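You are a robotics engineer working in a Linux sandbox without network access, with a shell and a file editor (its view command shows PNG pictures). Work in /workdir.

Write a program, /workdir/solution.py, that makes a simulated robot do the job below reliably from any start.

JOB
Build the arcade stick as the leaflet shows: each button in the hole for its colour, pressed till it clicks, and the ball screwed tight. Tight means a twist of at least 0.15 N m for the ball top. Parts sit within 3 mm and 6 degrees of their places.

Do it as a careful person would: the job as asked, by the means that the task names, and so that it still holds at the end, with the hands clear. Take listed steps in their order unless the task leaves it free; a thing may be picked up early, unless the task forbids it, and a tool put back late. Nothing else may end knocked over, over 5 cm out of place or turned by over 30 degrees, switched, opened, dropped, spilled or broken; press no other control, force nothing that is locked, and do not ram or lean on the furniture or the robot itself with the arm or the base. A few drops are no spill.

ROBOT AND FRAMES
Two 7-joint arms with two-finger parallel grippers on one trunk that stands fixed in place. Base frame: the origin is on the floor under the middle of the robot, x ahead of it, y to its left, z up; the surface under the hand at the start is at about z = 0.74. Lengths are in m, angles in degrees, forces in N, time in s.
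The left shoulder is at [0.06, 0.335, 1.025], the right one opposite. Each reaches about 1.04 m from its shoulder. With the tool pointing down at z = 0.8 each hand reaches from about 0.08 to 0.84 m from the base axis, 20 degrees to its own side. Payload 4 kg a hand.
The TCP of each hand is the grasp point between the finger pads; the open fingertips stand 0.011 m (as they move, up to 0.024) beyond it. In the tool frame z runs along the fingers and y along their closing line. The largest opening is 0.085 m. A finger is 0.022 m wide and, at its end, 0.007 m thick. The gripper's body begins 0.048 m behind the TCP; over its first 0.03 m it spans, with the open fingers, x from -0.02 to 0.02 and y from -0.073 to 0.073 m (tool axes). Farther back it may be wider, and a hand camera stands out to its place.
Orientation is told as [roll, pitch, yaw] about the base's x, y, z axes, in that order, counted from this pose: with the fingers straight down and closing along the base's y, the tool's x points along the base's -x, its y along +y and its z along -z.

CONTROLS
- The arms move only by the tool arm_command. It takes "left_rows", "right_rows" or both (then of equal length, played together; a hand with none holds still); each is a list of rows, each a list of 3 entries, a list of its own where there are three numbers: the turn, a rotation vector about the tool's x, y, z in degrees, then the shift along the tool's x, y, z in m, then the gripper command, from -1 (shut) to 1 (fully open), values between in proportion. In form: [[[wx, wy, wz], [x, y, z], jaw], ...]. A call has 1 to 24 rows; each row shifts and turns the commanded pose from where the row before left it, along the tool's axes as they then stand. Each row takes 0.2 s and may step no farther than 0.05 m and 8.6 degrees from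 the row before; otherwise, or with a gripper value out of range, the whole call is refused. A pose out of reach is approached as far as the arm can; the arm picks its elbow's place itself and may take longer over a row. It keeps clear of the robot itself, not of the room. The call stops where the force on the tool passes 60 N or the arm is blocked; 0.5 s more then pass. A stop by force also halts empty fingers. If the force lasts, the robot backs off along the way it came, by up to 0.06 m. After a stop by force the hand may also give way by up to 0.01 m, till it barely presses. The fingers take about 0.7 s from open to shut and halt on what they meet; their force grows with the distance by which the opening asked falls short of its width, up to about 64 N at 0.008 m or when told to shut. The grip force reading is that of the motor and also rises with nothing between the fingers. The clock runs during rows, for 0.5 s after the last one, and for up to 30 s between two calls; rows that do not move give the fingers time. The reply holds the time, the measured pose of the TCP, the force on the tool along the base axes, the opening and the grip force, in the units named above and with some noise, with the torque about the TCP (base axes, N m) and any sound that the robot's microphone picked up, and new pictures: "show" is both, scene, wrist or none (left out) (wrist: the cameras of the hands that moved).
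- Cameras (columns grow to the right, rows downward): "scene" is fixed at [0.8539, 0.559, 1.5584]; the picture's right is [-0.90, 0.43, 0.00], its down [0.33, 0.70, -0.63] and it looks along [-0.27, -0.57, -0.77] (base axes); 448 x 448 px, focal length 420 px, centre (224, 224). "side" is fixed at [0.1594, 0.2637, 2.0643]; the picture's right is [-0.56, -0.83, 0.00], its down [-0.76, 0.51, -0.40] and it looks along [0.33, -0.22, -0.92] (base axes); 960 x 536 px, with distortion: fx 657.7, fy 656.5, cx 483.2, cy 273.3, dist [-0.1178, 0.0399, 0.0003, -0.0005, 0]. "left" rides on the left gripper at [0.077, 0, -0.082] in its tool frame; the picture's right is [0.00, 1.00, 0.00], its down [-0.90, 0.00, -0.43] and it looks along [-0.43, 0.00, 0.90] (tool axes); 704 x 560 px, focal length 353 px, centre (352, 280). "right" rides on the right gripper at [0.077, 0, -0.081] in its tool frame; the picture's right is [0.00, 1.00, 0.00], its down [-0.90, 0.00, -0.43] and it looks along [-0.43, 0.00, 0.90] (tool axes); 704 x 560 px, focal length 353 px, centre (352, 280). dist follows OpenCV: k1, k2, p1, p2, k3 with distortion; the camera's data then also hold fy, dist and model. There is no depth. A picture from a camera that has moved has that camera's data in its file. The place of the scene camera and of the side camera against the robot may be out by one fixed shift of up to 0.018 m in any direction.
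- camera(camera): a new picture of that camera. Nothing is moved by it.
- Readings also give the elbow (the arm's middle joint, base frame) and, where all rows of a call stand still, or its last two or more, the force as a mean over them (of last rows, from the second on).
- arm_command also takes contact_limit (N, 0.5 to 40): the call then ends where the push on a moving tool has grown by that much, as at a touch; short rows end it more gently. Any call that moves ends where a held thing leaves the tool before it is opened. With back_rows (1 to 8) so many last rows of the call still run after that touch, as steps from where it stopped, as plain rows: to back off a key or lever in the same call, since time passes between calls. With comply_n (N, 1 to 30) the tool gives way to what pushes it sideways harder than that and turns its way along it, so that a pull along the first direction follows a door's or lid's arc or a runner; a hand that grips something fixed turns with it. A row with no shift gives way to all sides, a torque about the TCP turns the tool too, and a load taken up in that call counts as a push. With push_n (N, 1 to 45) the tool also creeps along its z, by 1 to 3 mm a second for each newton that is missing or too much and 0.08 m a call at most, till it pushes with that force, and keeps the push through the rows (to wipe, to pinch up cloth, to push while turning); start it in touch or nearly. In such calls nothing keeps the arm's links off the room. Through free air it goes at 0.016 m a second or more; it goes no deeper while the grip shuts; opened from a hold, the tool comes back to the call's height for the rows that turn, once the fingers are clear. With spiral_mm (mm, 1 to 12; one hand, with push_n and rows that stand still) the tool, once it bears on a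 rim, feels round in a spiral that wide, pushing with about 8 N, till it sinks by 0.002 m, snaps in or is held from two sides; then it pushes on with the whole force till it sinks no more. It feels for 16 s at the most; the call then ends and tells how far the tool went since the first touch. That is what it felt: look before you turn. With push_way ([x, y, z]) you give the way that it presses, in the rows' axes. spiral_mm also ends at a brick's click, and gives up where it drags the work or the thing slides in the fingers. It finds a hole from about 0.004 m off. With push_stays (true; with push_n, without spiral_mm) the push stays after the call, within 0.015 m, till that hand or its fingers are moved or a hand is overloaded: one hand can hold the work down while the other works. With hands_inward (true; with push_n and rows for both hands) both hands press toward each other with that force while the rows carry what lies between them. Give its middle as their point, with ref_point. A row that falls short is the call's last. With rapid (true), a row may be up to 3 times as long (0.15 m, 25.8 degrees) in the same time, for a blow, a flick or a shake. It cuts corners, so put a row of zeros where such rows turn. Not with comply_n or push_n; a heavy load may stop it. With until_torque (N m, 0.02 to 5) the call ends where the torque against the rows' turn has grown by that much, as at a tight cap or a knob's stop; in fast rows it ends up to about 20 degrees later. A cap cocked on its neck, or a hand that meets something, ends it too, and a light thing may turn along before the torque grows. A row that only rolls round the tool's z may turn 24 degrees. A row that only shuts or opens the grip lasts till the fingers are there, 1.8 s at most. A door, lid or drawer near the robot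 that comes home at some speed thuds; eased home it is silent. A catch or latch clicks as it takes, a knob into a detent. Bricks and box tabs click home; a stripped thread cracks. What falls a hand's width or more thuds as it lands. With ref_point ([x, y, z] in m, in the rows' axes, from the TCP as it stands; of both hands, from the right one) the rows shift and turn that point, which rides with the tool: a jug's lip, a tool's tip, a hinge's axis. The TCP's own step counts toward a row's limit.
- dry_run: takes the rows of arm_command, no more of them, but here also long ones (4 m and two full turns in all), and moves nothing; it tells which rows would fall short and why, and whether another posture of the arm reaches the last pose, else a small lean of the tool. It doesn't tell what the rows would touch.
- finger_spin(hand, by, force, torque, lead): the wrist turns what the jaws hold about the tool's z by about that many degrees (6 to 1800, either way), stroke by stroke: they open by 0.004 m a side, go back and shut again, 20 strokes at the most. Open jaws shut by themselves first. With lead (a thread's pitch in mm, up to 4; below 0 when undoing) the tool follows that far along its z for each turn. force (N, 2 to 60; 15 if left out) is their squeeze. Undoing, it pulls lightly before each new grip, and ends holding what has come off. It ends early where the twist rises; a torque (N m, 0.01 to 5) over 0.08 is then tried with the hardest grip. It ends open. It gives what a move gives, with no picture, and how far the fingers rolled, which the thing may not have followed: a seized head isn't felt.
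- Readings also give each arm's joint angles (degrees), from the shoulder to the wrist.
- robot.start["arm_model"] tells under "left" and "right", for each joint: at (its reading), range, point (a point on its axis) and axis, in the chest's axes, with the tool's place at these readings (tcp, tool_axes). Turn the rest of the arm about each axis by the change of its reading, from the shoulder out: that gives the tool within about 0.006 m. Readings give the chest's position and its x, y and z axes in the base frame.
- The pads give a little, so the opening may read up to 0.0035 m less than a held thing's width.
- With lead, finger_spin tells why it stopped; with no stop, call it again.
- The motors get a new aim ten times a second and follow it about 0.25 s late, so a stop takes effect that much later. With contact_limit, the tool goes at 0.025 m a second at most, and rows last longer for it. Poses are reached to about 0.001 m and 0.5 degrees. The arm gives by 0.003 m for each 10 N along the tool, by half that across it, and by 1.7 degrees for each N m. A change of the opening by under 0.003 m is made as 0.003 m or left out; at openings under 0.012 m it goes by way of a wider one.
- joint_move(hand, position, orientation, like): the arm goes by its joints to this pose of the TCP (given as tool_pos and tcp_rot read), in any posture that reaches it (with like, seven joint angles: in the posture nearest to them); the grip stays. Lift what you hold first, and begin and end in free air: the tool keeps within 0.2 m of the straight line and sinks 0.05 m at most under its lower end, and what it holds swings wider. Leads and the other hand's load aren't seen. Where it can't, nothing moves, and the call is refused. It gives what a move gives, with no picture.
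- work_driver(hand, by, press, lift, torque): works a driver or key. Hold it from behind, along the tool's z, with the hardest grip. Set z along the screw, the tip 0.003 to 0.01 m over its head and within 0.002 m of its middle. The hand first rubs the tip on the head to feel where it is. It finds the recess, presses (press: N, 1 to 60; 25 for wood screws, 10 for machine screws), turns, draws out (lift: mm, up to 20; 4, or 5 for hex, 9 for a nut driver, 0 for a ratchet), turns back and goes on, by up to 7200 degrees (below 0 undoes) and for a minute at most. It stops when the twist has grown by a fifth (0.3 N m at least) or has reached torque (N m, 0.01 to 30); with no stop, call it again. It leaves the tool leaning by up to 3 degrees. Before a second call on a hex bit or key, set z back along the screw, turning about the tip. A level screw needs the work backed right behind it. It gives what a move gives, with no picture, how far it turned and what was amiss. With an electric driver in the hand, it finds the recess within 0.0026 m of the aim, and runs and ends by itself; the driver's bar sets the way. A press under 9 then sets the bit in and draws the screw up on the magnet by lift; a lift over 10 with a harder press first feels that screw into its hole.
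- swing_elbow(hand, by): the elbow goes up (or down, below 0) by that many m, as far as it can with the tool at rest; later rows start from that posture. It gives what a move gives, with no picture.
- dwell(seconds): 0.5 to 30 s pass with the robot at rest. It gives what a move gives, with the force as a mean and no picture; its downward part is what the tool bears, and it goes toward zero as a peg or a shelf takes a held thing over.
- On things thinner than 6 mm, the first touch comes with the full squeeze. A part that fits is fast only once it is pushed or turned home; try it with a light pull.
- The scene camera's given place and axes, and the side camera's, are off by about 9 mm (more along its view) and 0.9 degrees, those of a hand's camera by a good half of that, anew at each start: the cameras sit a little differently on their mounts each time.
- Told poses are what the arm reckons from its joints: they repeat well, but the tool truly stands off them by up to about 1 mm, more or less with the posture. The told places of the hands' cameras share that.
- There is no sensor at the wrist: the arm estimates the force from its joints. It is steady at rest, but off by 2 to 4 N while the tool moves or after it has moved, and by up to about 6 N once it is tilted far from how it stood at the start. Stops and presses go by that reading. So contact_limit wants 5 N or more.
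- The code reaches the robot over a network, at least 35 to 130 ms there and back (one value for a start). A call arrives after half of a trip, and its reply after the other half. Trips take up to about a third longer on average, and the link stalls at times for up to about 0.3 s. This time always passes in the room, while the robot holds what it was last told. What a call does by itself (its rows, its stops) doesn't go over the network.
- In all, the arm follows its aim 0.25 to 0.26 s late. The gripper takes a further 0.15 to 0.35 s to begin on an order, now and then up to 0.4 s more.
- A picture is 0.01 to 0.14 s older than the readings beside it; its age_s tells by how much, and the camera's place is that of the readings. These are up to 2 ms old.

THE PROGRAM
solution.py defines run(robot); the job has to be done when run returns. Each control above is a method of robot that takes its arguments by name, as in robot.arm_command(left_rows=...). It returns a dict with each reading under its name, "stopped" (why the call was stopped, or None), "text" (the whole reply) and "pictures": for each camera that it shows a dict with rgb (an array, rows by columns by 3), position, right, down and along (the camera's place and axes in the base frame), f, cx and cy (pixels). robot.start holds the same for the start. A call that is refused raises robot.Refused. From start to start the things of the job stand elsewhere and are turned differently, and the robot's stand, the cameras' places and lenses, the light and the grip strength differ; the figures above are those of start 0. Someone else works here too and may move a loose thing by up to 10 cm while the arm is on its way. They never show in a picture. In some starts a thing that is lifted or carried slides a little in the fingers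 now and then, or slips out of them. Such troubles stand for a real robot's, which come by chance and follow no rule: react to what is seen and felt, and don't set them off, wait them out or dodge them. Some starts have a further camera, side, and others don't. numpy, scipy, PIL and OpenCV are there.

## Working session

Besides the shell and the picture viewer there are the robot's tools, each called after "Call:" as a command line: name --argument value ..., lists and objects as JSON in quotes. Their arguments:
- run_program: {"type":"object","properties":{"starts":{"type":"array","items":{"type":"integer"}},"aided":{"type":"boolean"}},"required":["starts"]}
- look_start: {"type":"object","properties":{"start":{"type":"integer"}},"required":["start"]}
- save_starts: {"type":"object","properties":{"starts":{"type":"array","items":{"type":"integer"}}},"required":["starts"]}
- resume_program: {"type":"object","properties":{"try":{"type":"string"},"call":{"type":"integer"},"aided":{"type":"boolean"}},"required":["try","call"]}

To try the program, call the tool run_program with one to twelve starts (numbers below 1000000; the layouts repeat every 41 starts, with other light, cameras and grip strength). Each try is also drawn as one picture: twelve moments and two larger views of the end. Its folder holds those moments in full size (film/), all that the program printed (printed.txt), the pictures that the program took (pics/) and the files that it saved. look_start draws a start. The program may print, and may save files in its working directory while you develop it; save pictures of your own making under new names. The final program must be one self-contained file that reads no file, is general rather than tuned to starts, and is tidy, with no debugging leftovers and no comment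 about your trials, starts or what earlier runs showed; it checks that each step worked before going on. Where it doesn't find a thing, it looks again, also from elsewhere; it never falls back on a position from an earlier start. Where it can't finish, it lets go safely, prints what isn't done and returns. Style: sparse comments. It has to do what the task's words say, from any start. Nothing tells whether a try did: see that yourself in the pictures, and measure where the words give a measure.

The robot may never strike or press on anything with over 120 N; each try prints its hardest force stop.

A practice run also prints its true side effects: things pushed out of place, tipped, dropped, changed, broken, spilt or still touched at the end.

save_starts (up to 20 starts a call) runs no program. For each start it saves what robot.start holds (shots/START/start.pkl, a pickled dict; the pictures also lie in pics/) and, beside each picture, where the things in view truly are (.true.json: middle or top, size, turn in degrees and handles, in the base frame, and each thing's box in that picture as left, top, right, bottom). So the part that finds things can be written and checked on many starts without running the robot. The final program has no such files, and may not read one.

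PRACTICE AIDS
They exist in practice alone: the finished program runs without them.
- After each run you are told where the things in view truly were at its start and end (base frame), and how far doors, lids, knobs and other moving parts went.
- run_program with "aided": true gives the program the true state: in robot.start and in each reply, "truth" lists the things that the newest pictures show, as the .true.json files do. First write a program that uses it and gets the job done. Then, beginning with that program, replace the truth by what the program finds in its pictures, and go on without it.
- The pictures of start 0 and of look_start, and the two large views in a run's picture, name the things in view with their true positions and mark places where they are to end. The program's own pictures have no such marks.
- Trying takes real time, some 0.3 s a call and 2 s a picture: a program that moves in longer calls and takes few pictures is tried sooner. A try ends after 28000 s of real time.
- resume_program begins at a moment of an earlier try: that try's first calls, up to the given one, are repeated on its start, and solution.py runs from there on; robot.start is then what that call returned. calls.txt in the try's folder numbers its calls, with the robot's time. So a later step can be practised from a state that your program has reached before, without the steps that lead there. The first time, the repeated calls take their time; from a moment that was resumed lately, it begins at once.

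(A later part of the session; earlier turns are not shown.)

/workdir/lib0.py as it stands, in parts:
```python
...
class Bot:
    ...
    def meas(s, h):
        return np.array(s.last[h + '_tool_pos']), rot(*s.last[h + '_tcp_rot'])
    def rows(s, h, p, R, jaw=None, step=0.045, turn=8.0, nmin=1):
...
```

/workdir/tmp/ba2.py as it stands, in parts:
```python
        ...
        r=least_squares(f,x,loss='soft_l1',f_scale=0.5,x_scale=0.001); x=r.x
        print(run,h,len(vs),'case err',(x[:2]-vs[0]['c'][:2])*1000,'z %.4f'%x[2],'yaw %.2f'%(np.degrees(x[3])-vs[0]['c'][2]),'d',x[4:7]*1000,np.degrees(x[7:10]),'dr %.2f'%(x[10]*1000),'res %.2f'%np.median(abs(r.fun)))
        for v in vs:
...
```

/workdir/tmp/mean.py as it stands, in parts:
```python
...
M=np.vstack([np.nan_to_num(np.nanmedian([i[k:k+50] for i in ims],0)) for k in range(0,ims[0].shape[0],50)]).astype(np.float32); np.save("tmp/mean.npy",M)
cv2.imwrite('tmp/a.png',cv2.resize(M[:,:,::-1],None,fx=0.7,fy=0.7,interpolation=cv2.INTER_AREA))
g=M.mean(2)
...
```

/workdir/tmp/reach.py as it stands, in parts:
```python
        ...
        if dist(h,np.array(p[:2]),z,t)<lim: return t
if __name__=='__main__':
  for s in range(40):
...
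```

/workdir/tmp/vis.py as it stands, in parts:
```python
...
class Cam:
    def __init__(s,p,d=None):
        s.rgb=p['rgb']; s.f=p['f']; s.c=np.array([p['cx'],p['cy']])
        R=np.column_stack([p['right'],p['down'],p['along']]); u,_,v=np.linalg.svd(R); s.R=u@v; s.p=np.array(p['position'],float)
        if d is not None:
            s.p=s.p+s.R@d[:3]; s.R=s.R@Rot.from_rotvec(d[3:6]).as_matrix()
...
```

Call:
run_program --starts '[3,21,7]' --aided true

```text
start 3: the program ran to its end; ended at 121 s after 108 calls; force stops 0; side effects: none; picture: runs/007_start3/film.png
truly, at the start (base frame, m): arcade stick middle [0.562, -0.035, 0.785], turned -8.0 degrees; shaft sleeve middle [0.645, 0.355, 0.757], turned 90.0 degrees; dust washer middle [0.645, 0.295, 0.757], turned 90.0 degrees; arcade button middle [0.612, -0.36, 0.758], turned 89.0 degrees; arcade button middle [0.549, -0.229, 0.758], turned 89.0 degrees; arcade button middle [0.64, -0.221, 0.758], turned -134.0 degrees; arcade button middle [0.548, -0.294, 0.758], turned 89.0 degrees; arcade button middle [0.547, -0.359, 0.758], turned 89.0 degrees; arcade button middle [0.613, -0.295, 0.758], turned 89.0 degrees; arcade button middle [0.669, -0.358, 0.758], turned -10.0 degrees; arcade button middle [0.678, -0.296, 0.758], turned 89.0 degrees; small arcade button middle [0.565, 0.358, 0.758], turned 90.0 degrees; small arcade button middle [0.567, 0.251, 0.758], turned 37.0 degrees; ball top middle [0.679, 0.225, 0.761], turned -74.0 degrees; bottom letter boxes door middle [0.547, -0.606, 1.07], turned to 0.0 degrees (shut 0.0, open 105.0); button tray middle [0.613, -0.295, 0.744], turned -91.0 degrees
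truly, at the end (base frame, m): arcade stick middle [0.562, -0.035, 0.785], turned -8.0 degrees; shaft sleeve middle [0.645, 0.355, 0.757], turned 90.0 degrees; dust washer middle [0.645, 0.295, 0.757], turned 90.0 degrees; arcade button middle [0.612, -0.36, 0.758], turned 89.0 degrees; arcade button middle [0.549, -0.229, 0.758], turned 89.0 degrees; arcade button middle [0.64, -0.221, 0.758], turned -134.0 degrees; arcade button middle [0.548, -0.294, 0.758], turned 89.0 degrees; arcade button middle [0.547, -0.359, 0.758], turned 89.0 degrees; arcade button middle [0.613, -0.295, 0.758], turned 89.0 degrees; arcade button middle [0.669, -0.358, 0.758], turned -10.0 degrees; arcade button middle [0.678, -0.296, 0.758], turned 89.0 degrees; small arcade button middle [0.565, 0.358, 0.758], turned 90.0 degrees; small arcade button middle [0.567, 0.251, 0.758], turned 37.0 degrees; ball top middle [0.679, 0.225, 0.761], turned -74.0 degrees; lever parts tray middle [0.605, 0.3, 0.75], turned -90.0 degrees; button tray middle [0.613, -0.295, 0.744], turned -91.0 degrees
truly, parts that move: bottom letter boxes door turns from 0 (shut) to 105 (open) degrees: 0 at the start, 0 to 0 on the way, 0 at the end
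.2, -0.3, -0.9, -0.1, 0.0, 0.0] elbow [0.3  0.14 1.31]
left 6 [-0.6, -0.7, -0.6, 0.0, 0.1, -0.1] [-0.0, -0.3, -0.7] [-0.0, -0.2, -0.7, 0.0, 0.1, -0.1] elbow [0.2  0.16 1.38]
left 7 [0.4, -0.0, -0.7, 0.2, 0.0, 0.0] [0.3, -0.2, -0.7] [0.3, -0.2, -0.7, 0.1, 0.1, 0.0] elbow [0.29 0.29 1.37]
fine [0.3, -0.2, -0.6, 0.0, 0.0, 0.1]
   (0.3, 0, 0) [0.1, -0.2, -0.5] [0.0, -0.2, -0.6, 0.0, 0.0, 0.1]
   (0.3, 0, 0) [0.6, 0.6, -0.7] [0.5, 0.4, -0.6, 0.0, 0.0, 0.1]
   (0, 0.3, 0) [0.5, 0.1, -0.6] [0.5, 0.1, -0.6, 0.0, 0.0, 0.1]
   (-0.3, -0.3, 0) [-0.1, -0.1, -0.8] [-0.1, -0.1, -0.7, 0.0, 0.0, 0.1]
   (-0.6, 0, 0) [0.5, -0.1, -0.7] [0.5, -0.1, -0.7, 0.0, 0.0, 0.1]
   (0, 0, -10) [0.4, 1.0, -1.0] [0.6, 0.4, -0.5, 0.0, 0.0, 0.1]
   (0, 0, -10) [0.1, 0.3, -0.8] [0.1, 0.3, -0.5, 0.0, 0.0, 0.1]
   (0, 0, -10) [0.5, 0.2, -0.3] [0.4, 0.2, -0.1, 0.0, 0.0, 0.1]
   (0, 0, 30) [0.1, 0.3, 0.4] [0.1, 0.3, 0.2, 0.0, 0.0, 0.1]
right 0 [-0.1, 0.4, -0.5, 0.0, 0.1, 0.0] [-0.2, 0.0, 0.5] [-0.2, 0.0, 0.4, 0.0, 0.0, 0.0] elbow [ 0.39 -0.37  1.29]
right 1 [0.4, -0.6, 0.5, 0.0, 0.0, 0.0] [0.5, -0.7, 0.4] [0.5, -0.7, 0.5, 0.0, 0.0, 0.0] elbow [ 0.4  -0.26  1.26]
right 2 [-0.6, -0.4, 0.4, 0.0, 0.0, 0.0] [-0.3, -0.5, 0.7] [-0.3, -0.5, 0.7, 0.0, 0.0, 0.0] elbow [ 0.43 -0.3   1.23]
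right 3 [-0.7, 0.1, -0.4, -0.0, -0.1, -0.0] [-0.5, 0.1, 0.0] [-0.6, 0.1, -0.1, -0.0, -0.1, -0.0] elbow [ 0.42 -0.3   1.24]
right 4 [-0.5, 0.4, -0.5, -0.2, -0.1, -0.2] [-0.5, 0.3, -0.6] [-0.5, 0.3, -0.5, -0.1, 0.0, -0.0] elbow [ 0.4  -0.31  1.27]
right 5 [-0.2, 0.6, 0.0, -0.1, -0.1, -0.2] [-0.2, 0.3, -0.6] [-0.1, 0.3, -0.4, -0.1, -0.1, -0.1] elbow [ 0.38 -0.3   1.3 ]
right 6 [-0.3, 0.1, -0.5, 0.1, 0.1, -0.2] [-0.0, 0.4, -0.5] [-0.0, 0.4, -0.5, 0.1, -0.0, -0.1] elbow [ 0.33 -0.31  1.35]
right 7 [0.2, 0.0, -0.5, -0.2, 0.2, 0.3] [0.3, -0.1, -0.6] [0.3, -0.1, -0.6, -0.3, 0.1, 0.1] elbow [ 0.37 -0.46  1.28]
fine [0.1, 0.4, -0.5, -0.1, -0.1, 0.1]
   (0.3, 0, 0) [-0.2, 0.4, -0.4] [-0.2, 0.4, -0.5, 0.0, -0.1, 0.1]
   (0.3, 0, 0) [-0.5, 0.4, -0.5] [-0.5, 0.4, -0.5, 0.0, -0.1, 0.1]
   (0, 0.3, 0) [-0.5, 0.1, -0.5] [-0.5, 0.1, -0.5, 0.0, -0.1, 0.1]
   (-0.3, -0.3, 0) [-0.2, 0.4, -0.5] [-0.2, 0.4, -0.5, 0.0, -0.1, 0.1]
   (-0.6, 0, 0) [0.4, 0.4, -0.5] [0.4, 0.4, -0.5, 0.0, -0.1, 0.1]
   (0, 0, -10) [0.2, 0.3, -0.5] [0.2, 0.3, -0.5, 0.0, -0.1, 0.1]
   (0, 0, -10) [0.6, 0.0, 0.1] [0.5, 0.2, 0.0, 0.0, -0.1, 0.1]
   (0, 0, -10) [1.0, 0.7, 0.9] [0.9, 0.7, 0.6, 0.0, -0.1, 0.1]
   (0, 0, 30) [0.2, 0.1, 1.2] [0.3, 0.2, 1.2, 0.0, -0.1, 0.1]

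start 21: the program ran to its end; ended at 113 s after 108 calls; force stops 0; side effects: none; picture: runs/007_start21/film.png
truly, at the start (base frame, m): arcade stick middle [0.564, 0.004, 0.785], turned 85.0 degrees; shaft sleeve middle [0.645, 0.355, 0.757], turned 90.0 degrees; dust washer middle [0.645, 0.295, 0.757], turned 90.0 degrees; arcade button middle [0.633, -0.349, 0.758], turned 90.0 degrees; arcade button middle [0.55, -0.225, 0.758], turned 90.0 degrees; arcade button middle [0.68, -0.225, 0.758], turned 90.0 degrees; arcade button middle [0.556, -0.284, 0.758], turned -164.0 degrees; arcade button middle [0.55, -0.355, 0.758], turned 90.0 degrees; arcade button middle [0.615, -0.29, 0.758], turned 90.0 degrees; arcade button middle [0.615, -0.225, 0.758], turned 90.0 degrees; arcade button middle [0.682, -0.355, 0.758], turned -104.0 degrees; small arcade button middle [0.565, 0.358, 0.758], turned 90.0 degrees; small arcade button middle [0.556, 0.313, 0.758], turned -160.0 degrees; ball top middle [0.651, 0.215, 0.761], turned 179.0 degrees; lever parts tray middle [0.605, 0.3, 0.75], turned -90.0 degrees; button tray middle [0.615, -0.29, 0.744], turned -90.0 degrees
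truly, at the end (base frame, m): arcade stick middle [0.564, 0.004, 0.785], turned 85.0 degrees; shaft sleeve middle [0.645, 0.355, 0.757], turned 90.0 degrees; dust washer middle [0.645, 0.295, 0.757], turned 90.0 degrees; arcade button middle [0.633, -0.349, 0.758], turned 90.0 degrees; arcade button middle [0.55, -0.225, 0.758], turned 90.0 degrees; arcade button middle [0.68, -0.225, 0.758], turned 90.0 degrees; arcade button middle [0.556, -0.284, 0.758], turned -164.0 degrees; arcade button middle [0.55, -0.355, 0.758], turned 90.0 degrees; arcade button middle [0.615, -0.29, 0.758], turned 90.0 degrees; arcade button middle [0.615, -0.225, 0.758], turned 90.0 degrees; arcade button middle [0.682, -0.355, 0.758], turned -104.0 degrees; small arcade button middle [0.565, 0.358, 0.758], turned 90.0 degrees; small arcade button middle [0.556, 0.313, 0.758], turned -160.0 degrees; ball top middle [0.651, 0.215, 0.761], turned 179.0 degrees; lever parts tray middle [0.605, 0.3, 0.75], turned -90.0 degrees; button tray middle [0.615, -0.29, 0.744], turned -90.0 degrees
 [-0.5, -0.5, -0.2] [-0.5, -0.5, -0.2, -0.0, 0.1, 0.1] elbow [0.31 0.18 1.33]
left 6 [-0.6, -0.4, 0.5, 0.1, 0.1, -0.1] [-0.5, -0.5, 0.1] [-0.5, -0.5, 0.2, -0.0, 0.1, 0.2] elbow [0.23 0.21 1.39]
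left 7 [-0.0, -0.3, -0.1, 0.3, 0.1, 0.2] [-0.0, -0.3, -0.2] [-0.0, -0.3, -0.1, 0.3, 0.1, 0.2] elbow [0.3  0.34 1.37]
fine [-0.7, -0.2, 0.0, 0.1, 0.0, 0.0]
   (0.3, 0, 0) [-0.9, -0.2, 0.3] [-0.9, -0.2, 0.2, 0.1, 0.0, 0.0]
   (0.3, 0, 0) [-0.4, 0.4, 0.3] [-0.4, 0.3, 0.1, 0.1, 0.0, 0.0]
   (0, 0.3, 0) [-0.4, 0.0, 0.2] [-0.4, 0.0, 0.2, 0.1, 0.0, 0.0]
   (-0.3, -0.3, 0) [-0.1, 0.3, 0.2] [-0.1, 0.3, 0.2, 0.1, 0.0, 0.0]
   (-0.6, 0, 0) [-0.3, -0.5, -0.1] [-0.3, -0.3, -0.3, 0.1, 0.0, 0.0]
   (0, 0, -10) [-0.7, 0.4, -0.9] [-0.6, 0.2, -0.6, 0.1, 0.0, 0.0]
   (0, 0, -10) [-0.4, -0.1, -0.3] [-0.3, -0.2, 0.2, 0.1, 0.0, 0.0]
   (0, 0, -10) [0.1, 0.0, -0.6] [0.0, -0.1, -0.3, 0.1, 0.0, 0.0]
   (0, 0, 30) [-0.7, 0.0, 0.4] [-0.6, 0.0, 0.2, 0.1, 0.0, 0.0]
right 0 [-0.3, -0.5, -0.2, 0.0, -0.1, 0.1] [-0.3, -0.4, -0.2] [-0.3, -0.4, -0.2, 0.0, -0.1, 0.1] elbow [ 0.37 -0.32  1.31]
right 1 [-0.1, -1.0, -0.1, -0.2, 0.0, 0.0] [-0.6, -1.2, 0.7] [-0.6, -1.2, 0.6, 0.0, -0.1, 0.1] elbow [ 0.38 -0.21  1.27]
right 2 [0.6, -0.1, 0.6, 0.0, -0.1, 0.1] [0.6, 0.0, 0.3] [0.5, 0.0, 0.3, 0.0, -0.1, 0.1] elbow [ 0.41 -0.25  1.24]
right 3 [0.1, 0.5, 0.1, -0.1, 0.2, 0.2] [-0.0, 0.6, -0.2] [-0.0, 0.6, -0.2, -0.1, 0.2, 0.0] elbow [ 0.41 -0.24  1.25]
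right 4 [-0.1, 0.2, 0.3, -0.1, 0.0, -0.2] [0.0, 0.5, 0.5] [0.0, 0.5, 0.5, -0.1, 0.0, -0.0] elbow [ 0.38 -0.25  1.28]
right 5 [-0.1, 1.1, 0.2, 0.0, 0.1, -0.2] [-0.2, 0.9, -0.1] [-0.2, 0.9, -0.1, 0.0, 0.2, -0.1] elbow [ 0.36 -0.24  1.31]
right 6 [0.4, -0.3, 0.1, -0.3, 0.2, -0.1] [0.3, 0.2, 0.2] [0.3, 0.2, 0.2, -0.2, 0.3, -0.3] elbow [ 0.31 -0.26  1.36]
right 7 [0.4, 0.0, 0.0, -0.0, 0.1, 0.0] [-0.0, 0.5, -0.1] [-0.0, 0.5, -0.1, -0.0, 0.1, 0.0] elbow [ 0.36 -0.41  1.32]
fine [-0.4, 0.5, 0.0, 0.1, 0.1, 0.1]
   (0.3, 0, 0) [-0.7, 0.5, 0.3] [-0.7, 0.5, 0.1, 0.1, 0.0, 0.1]
   (0.3, 0, 0) [0.1, -0.5, 0.3] [0.0, -0.4, 0.1, 0.1, 0.0, 0.1]
   (0, 0.3, 0) [0.2, -0.3, 0.3] [0.1, 0.9, 0.2, 0.1, 0.1, 0.1]
   (-0.3, -0.3, 0) [0.2, -0.4, -0.1] [0.3, -0.3, 0.0, 0.1, 0.0, 0.1]
   (-0.6, 0, 0) [0.2, 0.8, 0.0] [0.3, 0.7, 0.1, 0.1, 0.0, 0.1]
   (0, 0, -10) [-0.2, 0.7, 0.5] [-0.1, 0.7, 0.7, 0.1, 0.0, 0.1]
   (0, 0, -10) [0.3, 0.0, -0.1] [0.4, 0.1, 0.4, 0.1, 0.0, 0.1]
   (0, 0, -10) [0.3, 0.2, -0.1] [0.3, 0.2, 0.3, 0.1, 0.0, 0.1]
   (0, 0, 30) [0.1, 0.3, 0.8] [0.0, 0.2, 0.5, 0.1, 0.0, 0.1]

start 7: the program ran to its end; ended at 121 s after 108 calls; force stops 0; side effects: none; picture: runs/007_start7/film.png
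truly, at the start (base frame, m): arcade stick middle [0.569, -0.014, 0.785], turned -8.0 degrees; shaft sleeve middle [0.627, 0.354, 0.757], turned 94.0 degrees; dust washer middle [0.631, 0.294, 0.757], turned 94.0 degrees; arcade button middle [0.657, -0.358, 0.758], turned -102.0 degrees; arcade button middle [0.55, -0.225, 0.758], turned 90.0 degrees; arcade button middle [0.701, -0.212, 0.758], turned -83.0 degrees; arcade button middle [0.552, -0.279, 0.758], turned -103.0 degrees; arcade button middle [0.596, -0.363, 0.758], turned 50.0 degrees; arcade button middle [0.615, -0.29, 0.758], turned 90.0 degrees; arcade button middle [0.615, -0.225, 0.758], turned 90.0 degrees; arcade button middle [0.68, -0.29, 0.758], turned 90.0 degrees; small arcade button middle [0.547, 0.351, 0.758], turned 94.0 degrees; small arcade button middle [0.577, 0.301, 0.758], turned 115.0 degrees; ball top middle [0.604, 0.215, 0.76], turned -73.0 degrees; lever parts tray middle [0.59, 0.296, 0.75], turned -86.0 degrees; bottom letter boxes door middle [0.547, -0.606, 1.07], turned to 0.0 degrees (shut 0.0, open 105.0)
truly, at the end (base frame, m): arcade stick middle [0.569, -0.014, 0.785], turned -8.0 degrees; shaft sleeve middle [0.627, 0.354, 0.757], turned 94.0 degrees; dust washer middle [0.631, 0.294, 0.757], turned 94.0 degrees; arcade button middle [0.657, -0.358, 0.758], turned -102.0 degrees; arcade button middle [0.55, -0.225, 0.758], turned 90.0 degrees; arcade button middle [0.701, -0.212, 0.758], turned -83.0 degrees; arcade button middle [0.552, -0.279, 0.758], turned -103.0 degrees; arcade button middle [0.596, -0.363, 0.758], turned 50.0 degrees; arcade button middle [0.615, -0.29, 0.758], turned 90.0 degrees; arcade button middle [0.615, -0.225, 0.758], turned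 90.0 degrees; arcade button middle [0.68, -0.29, 0.758], turned 90.0 degrees; small arcade button middle [0.547, 0.351, 0.758], turned 94.0 degrees; small arcade button middle [0.577, 0.301, 0.758], turned 115.0 degrees; ball top middle [0.604, 0.215, 0.76], turned -73.0 degrees; lever parts tray middle [0.59, 0.296, 0.75], turned -86.0 degrees; button tray middle [0.615, -0.29, 0.744], turned -90.0 degrees
truly, parts that move: bottom letter boxes door turns from 0 (shut) to 105 (open) degrees: 0 at the start, 0 to 0 on the way, 0 at the end
.6, 0.0, 0.3, -0.1] elbow [0.34 0.2  1.31]
left 6 [-0.3, -0.6, 0.0, 0.0, 0.1, -0.3] [-0.2, -0.8, 0.1] [-0.2, -0.8, 0.2, 0.0, 0.1, -0.1] elbow [0.26 0.22 1.38]
left 7 [0.7, -0.2, -0.1, -0.1, 0.0, -0.2] [0.4, -0.4, -0.1] [0.4, -0.4, -0.1, -0.1, 0.0, -0.2] elbow [0.33 0.36 1.35]
fine [-0.2, -0.9, -0.1, 0.0, 0.1, -0.1]
   (0.3, 0, 0) [-0.5, -0.9, 0.1] [-0.5, -0.9, 0.0, 0.0, 0.1, -0.1]
   (0.3, 0, 0) [0.5, -0.3, -0.2] [0.4, -0.4, -0.2, 0.0, 0.1, -0.1]
   (0, 0.3, 0) [0.4, -0.7, -0.2] [0.4, -0.7, -0.2, 0.0, 0.1, -0.1]
   (-0.3, -0.3, 0) [0.7, -0.4, -0.2] [0.7, -0.4, -0.2, 0.0, 0.1, -0.1]
   (-0.6, 0, 0) [0.3, -0.6, -0.2] [0.4, -0.6, -0.2, 0.0, 0.1, -0.1]
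   (0, 0, -10) [0.2, -0.7, -0.3] [0.2, -0.7, -0.2, 0.0, 0.1, -0.1]
   (0, 0, -10) [0.4, -1.2, -0.2] [0.5, -1.1, -0.2, 0.0, 0.1, -0.1]
   (0, 0, -10) [0.5, -1.1, -0.3] [0.6, -1.1, 0.0, 0.0, 0.1, -0.1]
   (0, 0, 30) [0.1, -0.5, 0.7] [0.1, -0.4, 0.5, 0.0, 0.1, -0.1]
right 0 [0.2, -1.0, 0.3, 0.0, -0.1, 0.0] [0.2, -0.9, 0.1] [0.2, -0.9, 0.1, 0.0, -0.1, 0.0] elbow [ 0.39 -0.35  1.28]
right 1 [-0.5, -0.4, -0.4, -0.1, -0.0, 0.1] [-0.2, -1.5, -0.1] [-0.3, -1.5, -0.2, 0.0, -0.1, 0.0] elbow [ 0.4  -0.24  1.25]
right 2 [-0.2, -0.6, -0.6, 0.1, 0.0, 0.1] [0.1, -0.9, 0.0] [0.1, -0.9, -0.1, 0.0, -0.1, 0.0] elbow [ 0.43 -0.28  1.22]
right 3 [0.3, -0.4, 0.4, 0.1, 0.3, 0.2] [0.3, -0.6, 0.3] [0.3, -0.6, 0.3, 0.1, 0.3, 0.1] elbow [ 0.42 -0.27  1.23]
right 4 [-0.8, -0.2, -0.5, 0.0, 0.0, -0.1] [0.4, -0.8, 0.5] [0.4, -0.8, 0.5, -0.1, -0.1, 0.0] elbow [ 0.4  -0.28  1.27]
right 5 [-0.6, -0.0, -0.5, -0.2, 0.1, 0.1] [-0.5, -0.0, -0.3] [-0.5, -0.1, -0.3, -0.2, 0.1, 0.1] elbow [ 0.38 -0.28  1.29]
right 6 [0.1, -0.4, -1.1, -0.0, 0.1, 0.1] [0.4, 0.3, -0.8] [0.4, 0.2, -0.7, 0.1, 0.2, -0.1] elbow [ 0.34 -0.3   1.34]
right 7 [1.2, -0.5, -0.1, 0.3, 0.0, 0.1] [1.0, -0.4, -0.4] [1.0, -0.3, -0.5, 0.1, 0.1, -0.1] elbow [ 0.38 -0.45  1.27]
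fine [0.7, 0.2, -1.2, 0.2, 0.0, 0.0]
   (0.3, 0, 0) [0.4, 0.2, -1.2] [0.4, 0.2, -1.2, 0.2, 0.0, 0.0]
   (0.3, 0, 0) [0.1, 0.2, -1.2] [0.1, 0.2, -1.2, 0.2, 0.0, 0.0]
   (0, 0.3, 0) [0.1, -0.1, -1.2] [0.1, -0.1, -1.2, 0.2, 0.0, 0.0]
   (-0.3, -0.3, 0) [0.4, 0.2, -1.2] [0.4, 0.2, -1.2, 0.2, 0.0, 0.0]
   (-0.6, 0, 0) [1.0, 0.2, -1.2] [1.0, 0.2, -1.2, 0.2, 0.0, 0.0]
   (0, 0, -10) [0.6, -0.2, -0.7] [0.5, -0.1, -0.4, 0.2, 0.0, 0.0]
   (0, 0, -10) [0.3, -0.1, -0.2] [0.3, -0.1, -0.2, 0.2, 0.0, 0.0]
   (0, 0, -10) [0.4, 0.4, -0.6] [0.6, 0.3, -0.1, 0.2, 0.0, 0.0]
   (0, 0, 30) [0.6, -0.1, -0.1] [0.4, 0.2, -0.2, 0.2, 0.0, 0.0]
```

```bash
cd /workdir; head -28 runs/007_start3/printed.txt | sed 's/, /,/g'
```

```text
left 0 [-0.3,-0.6,-1.1,0.4,0.2,0.1] [-0.4,0.1,-0.5] [-0.4,0.1,-0.6,0.2,0.1,0.1] elbow [0.31 0.21 1.34]
left 1 [-0.3,0.7,-0.8,0.5,0.0,0.1] [-0.4,0.2,-0.9] [-0.4,0.3,-0.8,0.2,0.1,-0.0] elbow [0.33 0.13 1.28]
left 2 [-0.5,-0.1,-0.5,0.1,0.1,-0.0] [-0.4,0.3,-1.0] [-0.4,0.3,-1.0,0.2,0.1,-0.0] elbow [0.35 0.15 1.27]
left 3 [-0.2,-0.0,-0.7,0.0,-0.1,-0.3] [-0.2,0.1,-1.1] [-0.2,0.1,-1.0,0.1,-0.1,-0.1] elbow [0.34 0.16 1.28]
left 4 [0.1,0.4,-0.5,0.4,-0.1,0.2] [0.3,0.5,-0.6] [0.3,0.5,-0.6,0.4,-0.1,0.0] elbow [0.32 0.15 1.3 ]
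left 5 [-0.1,-0.7,-0.8,-0.1,-0.0,0.1] [0.2,-0.3,-1.0] [0.2,-0.3,-0.9,-0.1,0.0,0.0] elbow [0.3  0.14 1.31]
left 6 [-0.6,-0.7,-0.6,0.0,0.1,-0.1] [-0.0,-0.3,-0.7] [-0.0,-0.2,-0.7,0.0,0.1,-0.1] elbow [0.2  0.16 1.38]
left 7 [0.4,-0.0,-0.7,0.2,0.0,0.0] [0.3,-0.2,-0.7] [0.3,-0.2,-0.7,0.1,0.1,0.0] elbow [0.29 0.29 1.37]
fine [0.3,-0.2,-0.6,0.0,0.0,0.1]
   (0.3,0,0) [0.1,-0.2,-0.5] [0.0,-0.2,-0.6,0.0,0.0,0.1]
   (0.3,0,0) [0.6,0.6,-0.7] [0.5,0.4,-0.6,0.0,0.0,0.1]
   (0,0.3,0) [0.5,0.1,-0.6] [0.5,0.1,-0.6,0.0,0.0,0.1]
   (-0.3,-0.3,0) [-0.1,-0.1,-0.8] [-0.1,-0.1,-0.7,0.0,0.0,0.1]
   (-0.6,0,0) [0.5,-0.1,-0.7] [0.5,-0.1,-0.7,0.0,0.0,0.1]
   (0,0,-10) [0.4,1.0,-1.0] [0.6,0.4,-0.5,0.0,0.0,0.1]
   (0,0,-10) [0.1,0.3,-0.8] [0.1,0.3,-0.5,0.0,0.0,0.1]
   (0,0,-10) [0.5,0.2,-0.3] [0.4,0.2,-0.1,0.0,0.0,0.1]
   (0,0,30) [0.1,0.3,0.4] [0.1,0.3,0.2,0.0,0.0,0.1]
right 0 [-0.1,0.4,-0.5,0.0,0.1,0.0] [-0.2,0.0,0.5] [-0.2,0.0,0.4,0.0,0.0,0.0] elbow [ 0.39 -0.37  1.29]
right 1 [0.4,-0.6,0.5,0.0,0.0,0.0] [0.5,-0.7,0.4] [0.5,-0.7,0.5,0.0,0.0,0.0] elbow [ 0.4  -0.26  1.26]
right 2 [-0.6,-0.4,0.4,0.0,0.0,0.0] [-0.3,-0.5,0.7] [-0.3,-0.5,0.7,0.0,0.0,0.0] elbow [ 0.43 -0.3   1.23]
right 3 [-0.7,0.1,-0.4,-0.0,-0.1,-0.0] [-0.5,0.1,0.0] [-0.6,0.1,-0.1,-0.0,-0.1,-0.0] elbow [ 0.42 -0.3   1.24]
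right 4 [-0.5,0.4,-0.5,-0.2,-0.1,-0.2] [-0.5,0.3,-0.6] [-0.5,0.3,-0.5,-0.1,0.0,-0.0] elbow [ 0.4  -0.31  1.27]
right 5 [-0.2,0.6,0.0,-0.1,-0.1,-0.2] [-0.2,0.3,-0.6] [-0.1,0.3,-0.4,-0.1,-0.1,-0.1] elbow [ 0.38 -0.3   1.3 ]
right 6 [-0.3,0.1,-0.5,0.1,0.1,-0.2] [-0.0,0.4,-0.5] [-0.0,0.4,-0.5,0.1,-0.0,-0.1] elbow [ 0.33 -0.31  1.35]
right 7 [0.2,0.0,-0.5,-0.2,0.2,0.3] [0.3,-0.1,-0.6] [0.3,-0.1,-0.6,-0.3,0.1,0.1] elbow [ 0.37 -0.46  1.28]
fine [0.1,0.4,-0.5,-0.1,-0.1,0.1]
   (0.3,0,0) [-0.2,0.4,-0.4] [-0.2,0.4,-0.5,0.0,-0.1,0.1]
```

```bash
cd /workdir
mkdir -p src; cat > src/a_core.py <<'EOF'
"""Builds the arcade stick: buttons as the leaflet shows, then sleeve, dust washer and ball."""
import math

import cv2
import numpy as np
from scipy.ndimage import gaussian_filter1d, map_coordinates
from scipy.optimize import least_squares
from scipy.spatial.transform import Rotation

UP = np.array([0.0, 0.0, 1.0])
TABLE_Z = 0.74
TRAY_Z = TABLE_Z + 0.004
PANEL_Z = TABLE_Z + 0.055

# The panel in its own frame: far row, near row, MENU, START.
HOLES = np.array([(-4, 4), (29, 18), (65, 18), (101, 12), (-8, -35), (25, -21), (61, -21),
                  (97, -27), (-118, 74), (-78, 74)]) / 1000
HOLE_R = np.array([0.015] * 8 + [0.012] * 2)
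SHAFT = np.array([-0.088, -0.012])
SHAFT_HEIGHT = 0.036
CASE_HALF = np.array([0.15, 0.105])
BAND = np.array([(-142.3, -58.25), (-23.07, -77.53), (34.0, -65.83), (142.3, -77.6)]) / 1000
PLATE = np.array([(-142.3, -55.0), (-142.3, 97.4), (142.3, 97.4), (142.3, -74.0)]) / 1000

STEP, DARK_LINE, ORANGE_LINE, ANY_EDGE = range(4)


def unit(v):
    return v / np.linalg.norm(v, axis=-1, keepdims=True)


def ring(n):
    a = np.arange(n) * 2 * math.pi / n
    return np.column_stack([np.cos(a), np.sin(a), np.zeros(n)])


def turn(vector):
    return Rotation.from_rotvec(vector).as_matrix()


def about_z(degrees):
    return turn(UP * math.radians(degrees))


def wrap(degrees):
    return (degrees + 180) % 360 - 180


def tip_reach(width):
    """How far the fingertips stand beyond the TCP at this opening."""
    s = width / 0.1142 - 0.099
    return 0.011 + 0.0571 * (math.sqrt(1 - s * s) - 0.764)


class View:
    """A picture with its camera; mount is the error of the told camera pose (shift, turn)."""

    def __init__(self, picture, tool=None, width=None):
        self.rgb = np.asarray(picture['rgb'], np.float32)
        self.grey = self.rgb.mean(2)
        self.f = picture['f']
        self.centre = np.array([picture['cx'], picture['cy']]) - 0.5
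        u, _, v = np.linalg.svd(np.column_stack([picture[k] for k in ('right', 'down', 'along')]))
        self.told = np.array(picture['position'], float), u @ v
        self.tool, self.width = tool, width
        self.remount(np.zeros(6))

    def remount(self, mount):
        p, R = self.told
        self.p, self.R = p + R @ mount[:3], R @ turn(mount[3:6])
        return self

    def project(self, X):
        q = (X - self.p) @ self.R
        return q[..., :2] / np.maximum(q[..., 2:], 1e-3) * self.f + self.centre

    def ray(self, uv):
        q = (np.asarray(uv, float) - self.centre) / self.f
        return np.concatenate([q, np.ones(q.shape[:-1] + (1,))], -1) @ self.R.T

    def on_level(self, uv, z):
        r = self.ray(uv)
        return self.p + r * (z - self.p[2]) / np.minimum(r[..., 2:], -1e-3)

    def from_tool(self, X):
        return self.tool[0] + np.asarray(X) @ self.tool[1].T

    def sample(self, image, uv):
        at = [uv[..., 1], uv[..., 0]]
        if image.ndim == 2:
            return map_coordinates(image, at, order=1, mode='nearest')
        return np.stack([self.sample(image[..., k], uv) for k in range(3)], -1)

    def inside(self, uv, hidden=None, margin=5):
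        h, w = self.grey.shape
        ok = (uv >= margin).all(-1) & (uv[..., 0] < w - margin) & (uv[..., 1] < h - margin)
        if hidden is not None:
            at = np.clip(uv.round(), 0, [w - 1, h - 1]).astype(int)
            ok &= hidden[at[..., 1], at[..., 0]] == 0
        return ok

    def cover(self, mask, points, grow=0):
        if ((points - self.p) @ self.R[:, 2]).min() > 0.01:
            hull = cv2.convexHull(self.project(points).round().astype(np.int32))
            cv2.fillConvexPoly(mask, hull, 1)
            if grow:
                cv2.polylines(mask, [hull], True, 1, 2 * grow)

    def gripper_mask(self, grow=4):
        mask = np.zeros(self.grey.shape, np.uint8)
        if self.tool is None:
            return mask
        y, z = self.width / 2, tip_reach(self.width)
        boxes = (((-0.011, 0.011), (y, y + 0.0075), (z - 0.038, z)),
                 ((-0.008, 0.008), (y + 0.007, y + 0.0155), (z - 0.04, z - 0.005)),
                 ((-0.014, 0.02), (y, 0.075), (-0.05, z - 0.036)))
        for xs, ys, zs in boxes:
            corners = np.array([(a, b, c) for a in xs for b in ys for c in zs])
            for side in (1, -1):
                self.cover(mask, self.from_tool(corners * (1, side, 1)), grow)
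        mask[int(self.project(self.from_tool([0, 0, -0.035]))[1]):] = 1
        return mask

    def normals(self, X, along, across):
        uv = self.project(X)
        t = self.project(X + 1e-4 * along) - uv
        n = unit(t[..., ::-1] * (1, -1) + 1e-12)
        side = ((self.project(X + 1e-4 * across) - uv) * n).sum(-1, keepdims=True)
        return uv, np.where(side < 0, -n, n)

    def edges(self, uv, n, kind, reach):
        """Searches along the normals; gives each edge's offset in pixels and its contrast."""
        t = np.arange(-reach - 3, reach + 3.01, 0.5)
        rgb = self.sample(self.rgb, uv[:, None] + t[None, :, None] * n[:, None])
        grey = rgb.mean(2)
        slope = gaussian_filter1d(rgb, 1.6, axis=1, order=1) * 5
        answers = (slope.mean(2),
                   gaussian_filter1d(grey, 1.8, axis=1, order=2) * 12,
                   gaussian_filter1d(rgb[..., 2] - rgb[..., 0], 3.0, axis=1, order=2) * 30,
                   np.sqrt((slope ** 2).mean(2)))
        answer = np.choose(kind[:, None], answers) / (grey.mean(1, keepdims=True) + 25)
        peak = (answer[:, 1:-1] >= answer[:, :-2]) & (answer[:, 1:-1] >= answer[:, 2:])
        liking = np.exp(-(t[1:-1] / reach) ** 2) * (abs(t[1:-1]) <= reach)
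        score = np.sqrt(np.maximum(answer[:, 1:-1], 0)) * peak * liking
        i, k = score.argmax(1) + 1, np.arange(len(uv))
        a, b, c = answer[k, i - 1], answer[k, i], answer[k, i + 1]
        offset = t[i] + 0.25 * np.clip((a - c) / np.minimum(a - 2 * b + c, -1e-9), -1, 1)
        return offset, np.where(score.max(1) > 0, b, 0)


def panel_marks():
    """Points on the panel's edges and lines: place, direction, lighter side, kind, hole."""
    rows = []

    def circle(centre, radius, kind, hole, n):
        for u in ring(n):
            rows.append((np.append(centre, 0) + radius * u, np.cross(UP, u), u, kind, hole))

    def line(corners, kind, side):
        for a, b in zip(corners, corners[1:]):
            t = unit(np.append(b - a, 0))
            for s in np.arange(0.004, np.linalg.norm(b - a) - 0.003, 0.003):
                rows.append((np.append(a, 0) + s * t, t, side * np.cross(UP, t), kind, -1))

    for j, centre in enumerate(HOLES):
        circle(centre, HOLE_R[j] - 0.00005, STEP, j, 48)
    circle(SHAFT, 0.0328, DARK_LINE, -1, 72)
    line(PLATE, STEP, -1)
    line(BAND, STEP, 1)
    line(BAND + (0, 0.00503), ORANGE_LINE, 1)
    return [np.array(column) for column in zip(*rows)]


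def finger_marks(width):
    """Points on the outline of the two pads in the tool frame: place, direction, outer side."""
    y, z = width / 2, tip_reach(width)
    rows = [((0.011, y + s, z), (0, 1, 0), (0, 0, 1)) for s in np.linspace(0.001, 0.0065, 8)]
    rows += [((s, y, z), (1, 0, 0), (0, -1, 0)) for s in np.linspace(-0.008, 0.009, 10)]
    rows += [((-0.011, y, z - s), (0, 0, 1), (0, -1, 0)) for s in np.linspace(0.003, 0.02, 10)]
    rows += [((0.011, y + 0.0075, z - s), (0, 0, 1), (0, 1, 0)) for s in np.linspace(0.001, 0.004, 4)]
    marks = np.array(rows, float)
    return np.concatenate([marks, marks * (1, -1, 1)]).transpose(1, 0, 2)


MARKS = panel_marks()


def case_points(case, X):
    """From the panel's frame to the base frame; case is x, y, z and the yaw in radians."""
    X = np.asarray(X, float)
    if X.shape[-1] == 2:
        X = np.concatenate([X, np.zeros(X.shape[:-1] + (1,))], -1)
    return case[:3] + X @ turn(UP * case[3]).T


def match_case(view, case, hidden, filled, reach):
    X, along, across, kind, hole = MARKS
    R = turn(UP * case[3])
    uv, n = view.normals(case_points(case, X), along @ R.T, across @ R.T)
    seen = view.inside(uv, hidden) & ~np.isin(hole, list(filled))
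    if not seen.any():
        return X[seen], uv[seen], n[seen], 0
    offset, contrast = view.edges(uv[seen], n[seen], kind[seen], reach)
    good = contrast > 0.06
    return X[seen][good], (uv[seen] + offset[:, None] * n[seen])[good], n[seen][good], seen.sum()


def misfit(view, X, uv, n):
    return ((view.project(X) - uv) * n).sum(-1)
EOF
cat > tmp/fing.py <<'EOF'
import pickle,sys
exec(open('src/a_core.py').read())
np.set_printoptions(precision=2,suppress=True,linewidth=170)
def rot(r): return Rotation.from_euler('xyz',r,degrees=True).as_matrix()@np.diag([-1.,1,-1])
def load(run,name,h):
    p,l,t=pickle.load(open(f'runs/{run}/my_{name}.pkl','rb'))
    return View(p,(np.array(l[h+'_tool_pos']),rot(l[h+'_tcp_rot'])),l[h+'_width'])
def lsq(f,x,s=0.5): return least_squares(f,x,loss='cauchy',f_scale=s,x_scale=0.001)
if __name__=='__main__':
  for run,c in (('007_start3',(0.562,-0.035,-8)),('007_start21',(0.564,0.004,85)),('007_start7',(0.569,-0.014,-8))):
    for h in ('left','right'):
        vs=[load(run,f'{h}_{k}',h) for k in range(8)]
        x=np.r_[c[0],c[1],0.795,np.radians(c[2]),np.zeros(6)]
        for reach in (14,10,6,3,2,2):
            ms=[match_case(v.remount(x[4:]),x[:4],v.gripper_mask(),(),reach) for v in vs]
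            r=lsq(lambda x:np.concatenate([misfit(v.remount(x[4:]),case_points(x[:4],m[0]),m[1],m[2]) for v,m in zip(vs,ms)]),x,reach/4); x=r.x
        print(run,h,'case',(x[:3]-[c[0],c[1],0.795])*1000,'%.2f'%(np.degrees(x[3])-c[2]),'d',x[4:7]*1000,np.degrees(x[7:]),'res %.2f'%np.median(abs(r.fun)),end=' ')
        v=load(run,f'{h}_f',h).remount(x[4:]); X,al,ac=finger_marks(v.width); s=np.zeros(4)
        def pts(s): return v.from_tool(X+s[:3]+np.sign(X[:,1:2])*[0,s[3],0]*0)
        for reach in (10,5,3,2):
            uv,n=v.normals(pts(s),al@v.tool[1].T,ac@v.tool[1].T); o,k=v.edges(uv,n,np.zeros(len(uv),int),reach); e=uv+o[:,None]*n
            r=lsq(lambda s:misfit(v,pts(s),e,n),s,reach/4); s=r.x
        print('finger',s[:3]*1000,[np.round(np.median(r.fun[a:b]),1).item() for a,b in ((0,8),(8,18),(18,28),(28,32),(32,40),(40,50),(50,60),(60,64))])
  im=v.rgb.copy(); m=v.gripper_mask(); im[m>0]=im[m>0]*0.7+[60,0,0]
  im=cv2.resize(im[300:],None,fx=2,fy=2,interpolation=cv2.INTER_CUBIC)
  for p in v.project(pts(s)): cv2.circle(im,(int(p[0]*2+1),int((p[1]-300)*2+1)),1,(0,255,0),-1)
  cv2.imwrite('tmp/a.png',np.clip(im,0,255).astype(np.uint8)[:,:,::-1])
EOF
time python3 tmp/fing.py
```

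```text
007_start3 left case [-2.21  0.14  0.78] -0.06 d [-6.65  5.31 -1.36] [0.33 0.05 0.03] res 0.28 finger [-2.01 -2.01 -0.06] [-0.3, 0.1, 0.9, 1.8, 0.2, -2.2, 0.3, 0.2]
007_start3 right case [0.29 0.48 0.04] -0.14 d [-0.37  3.68 -3.01] [ 0.44 -1.02 -0.38] res 0.24 finger [-1.69  0.59 -1.06] [-0.1, -2.0, 4.2, -0.2, 0.4, -0.2, 4.6, -1.2]
007_start21 left case [-0.93 -1.99 -0.09] -0.02 d [ 1.82  6.31 -3.82] [ 0.15  0.33 -0.4 ] res 0.19 finger [ 1.16 -1.02 -0.11] [4.9, -0.0, 0.1, 5.0, 0.8, -0.2, 0.2, 2.5]
007_start21 right case [-0.01 -0.13  0.16] -0.05 d [-1.52  3.15  2.26] [-0.02  0.07  0.4 ] res 0.16 finger [-1.13  0.91 -1.93] [0.1, -1.7, 0.2, 2.0, -0.1, -0.0, 0.9, -1.2]
007_start7 left case [ 1.9   0.03 -0.04] 0.17 d [-0.26  2.44  6.07] [0.26 0.08 0.19] res 0.17 finger [-2.86  0.84  0.24] [1.6, -0.2, 2.4, -0.4, 0.2, -0.1, 4.7, -2.0]
007_start7 right case [ 0.52 -1.36  0.24] 0.17 d [2.51 2.73 7.45] [ 0.3   0.43 -0.26] res 0.13 finger [-1.47 -1.78 -1.68] [1.0, -0.0, 4.8, -1.0, -0.1, -0.6, 0.3, 1.8]
real	0m3.856s
user	0m6.715s
sys	0m0.171s
```

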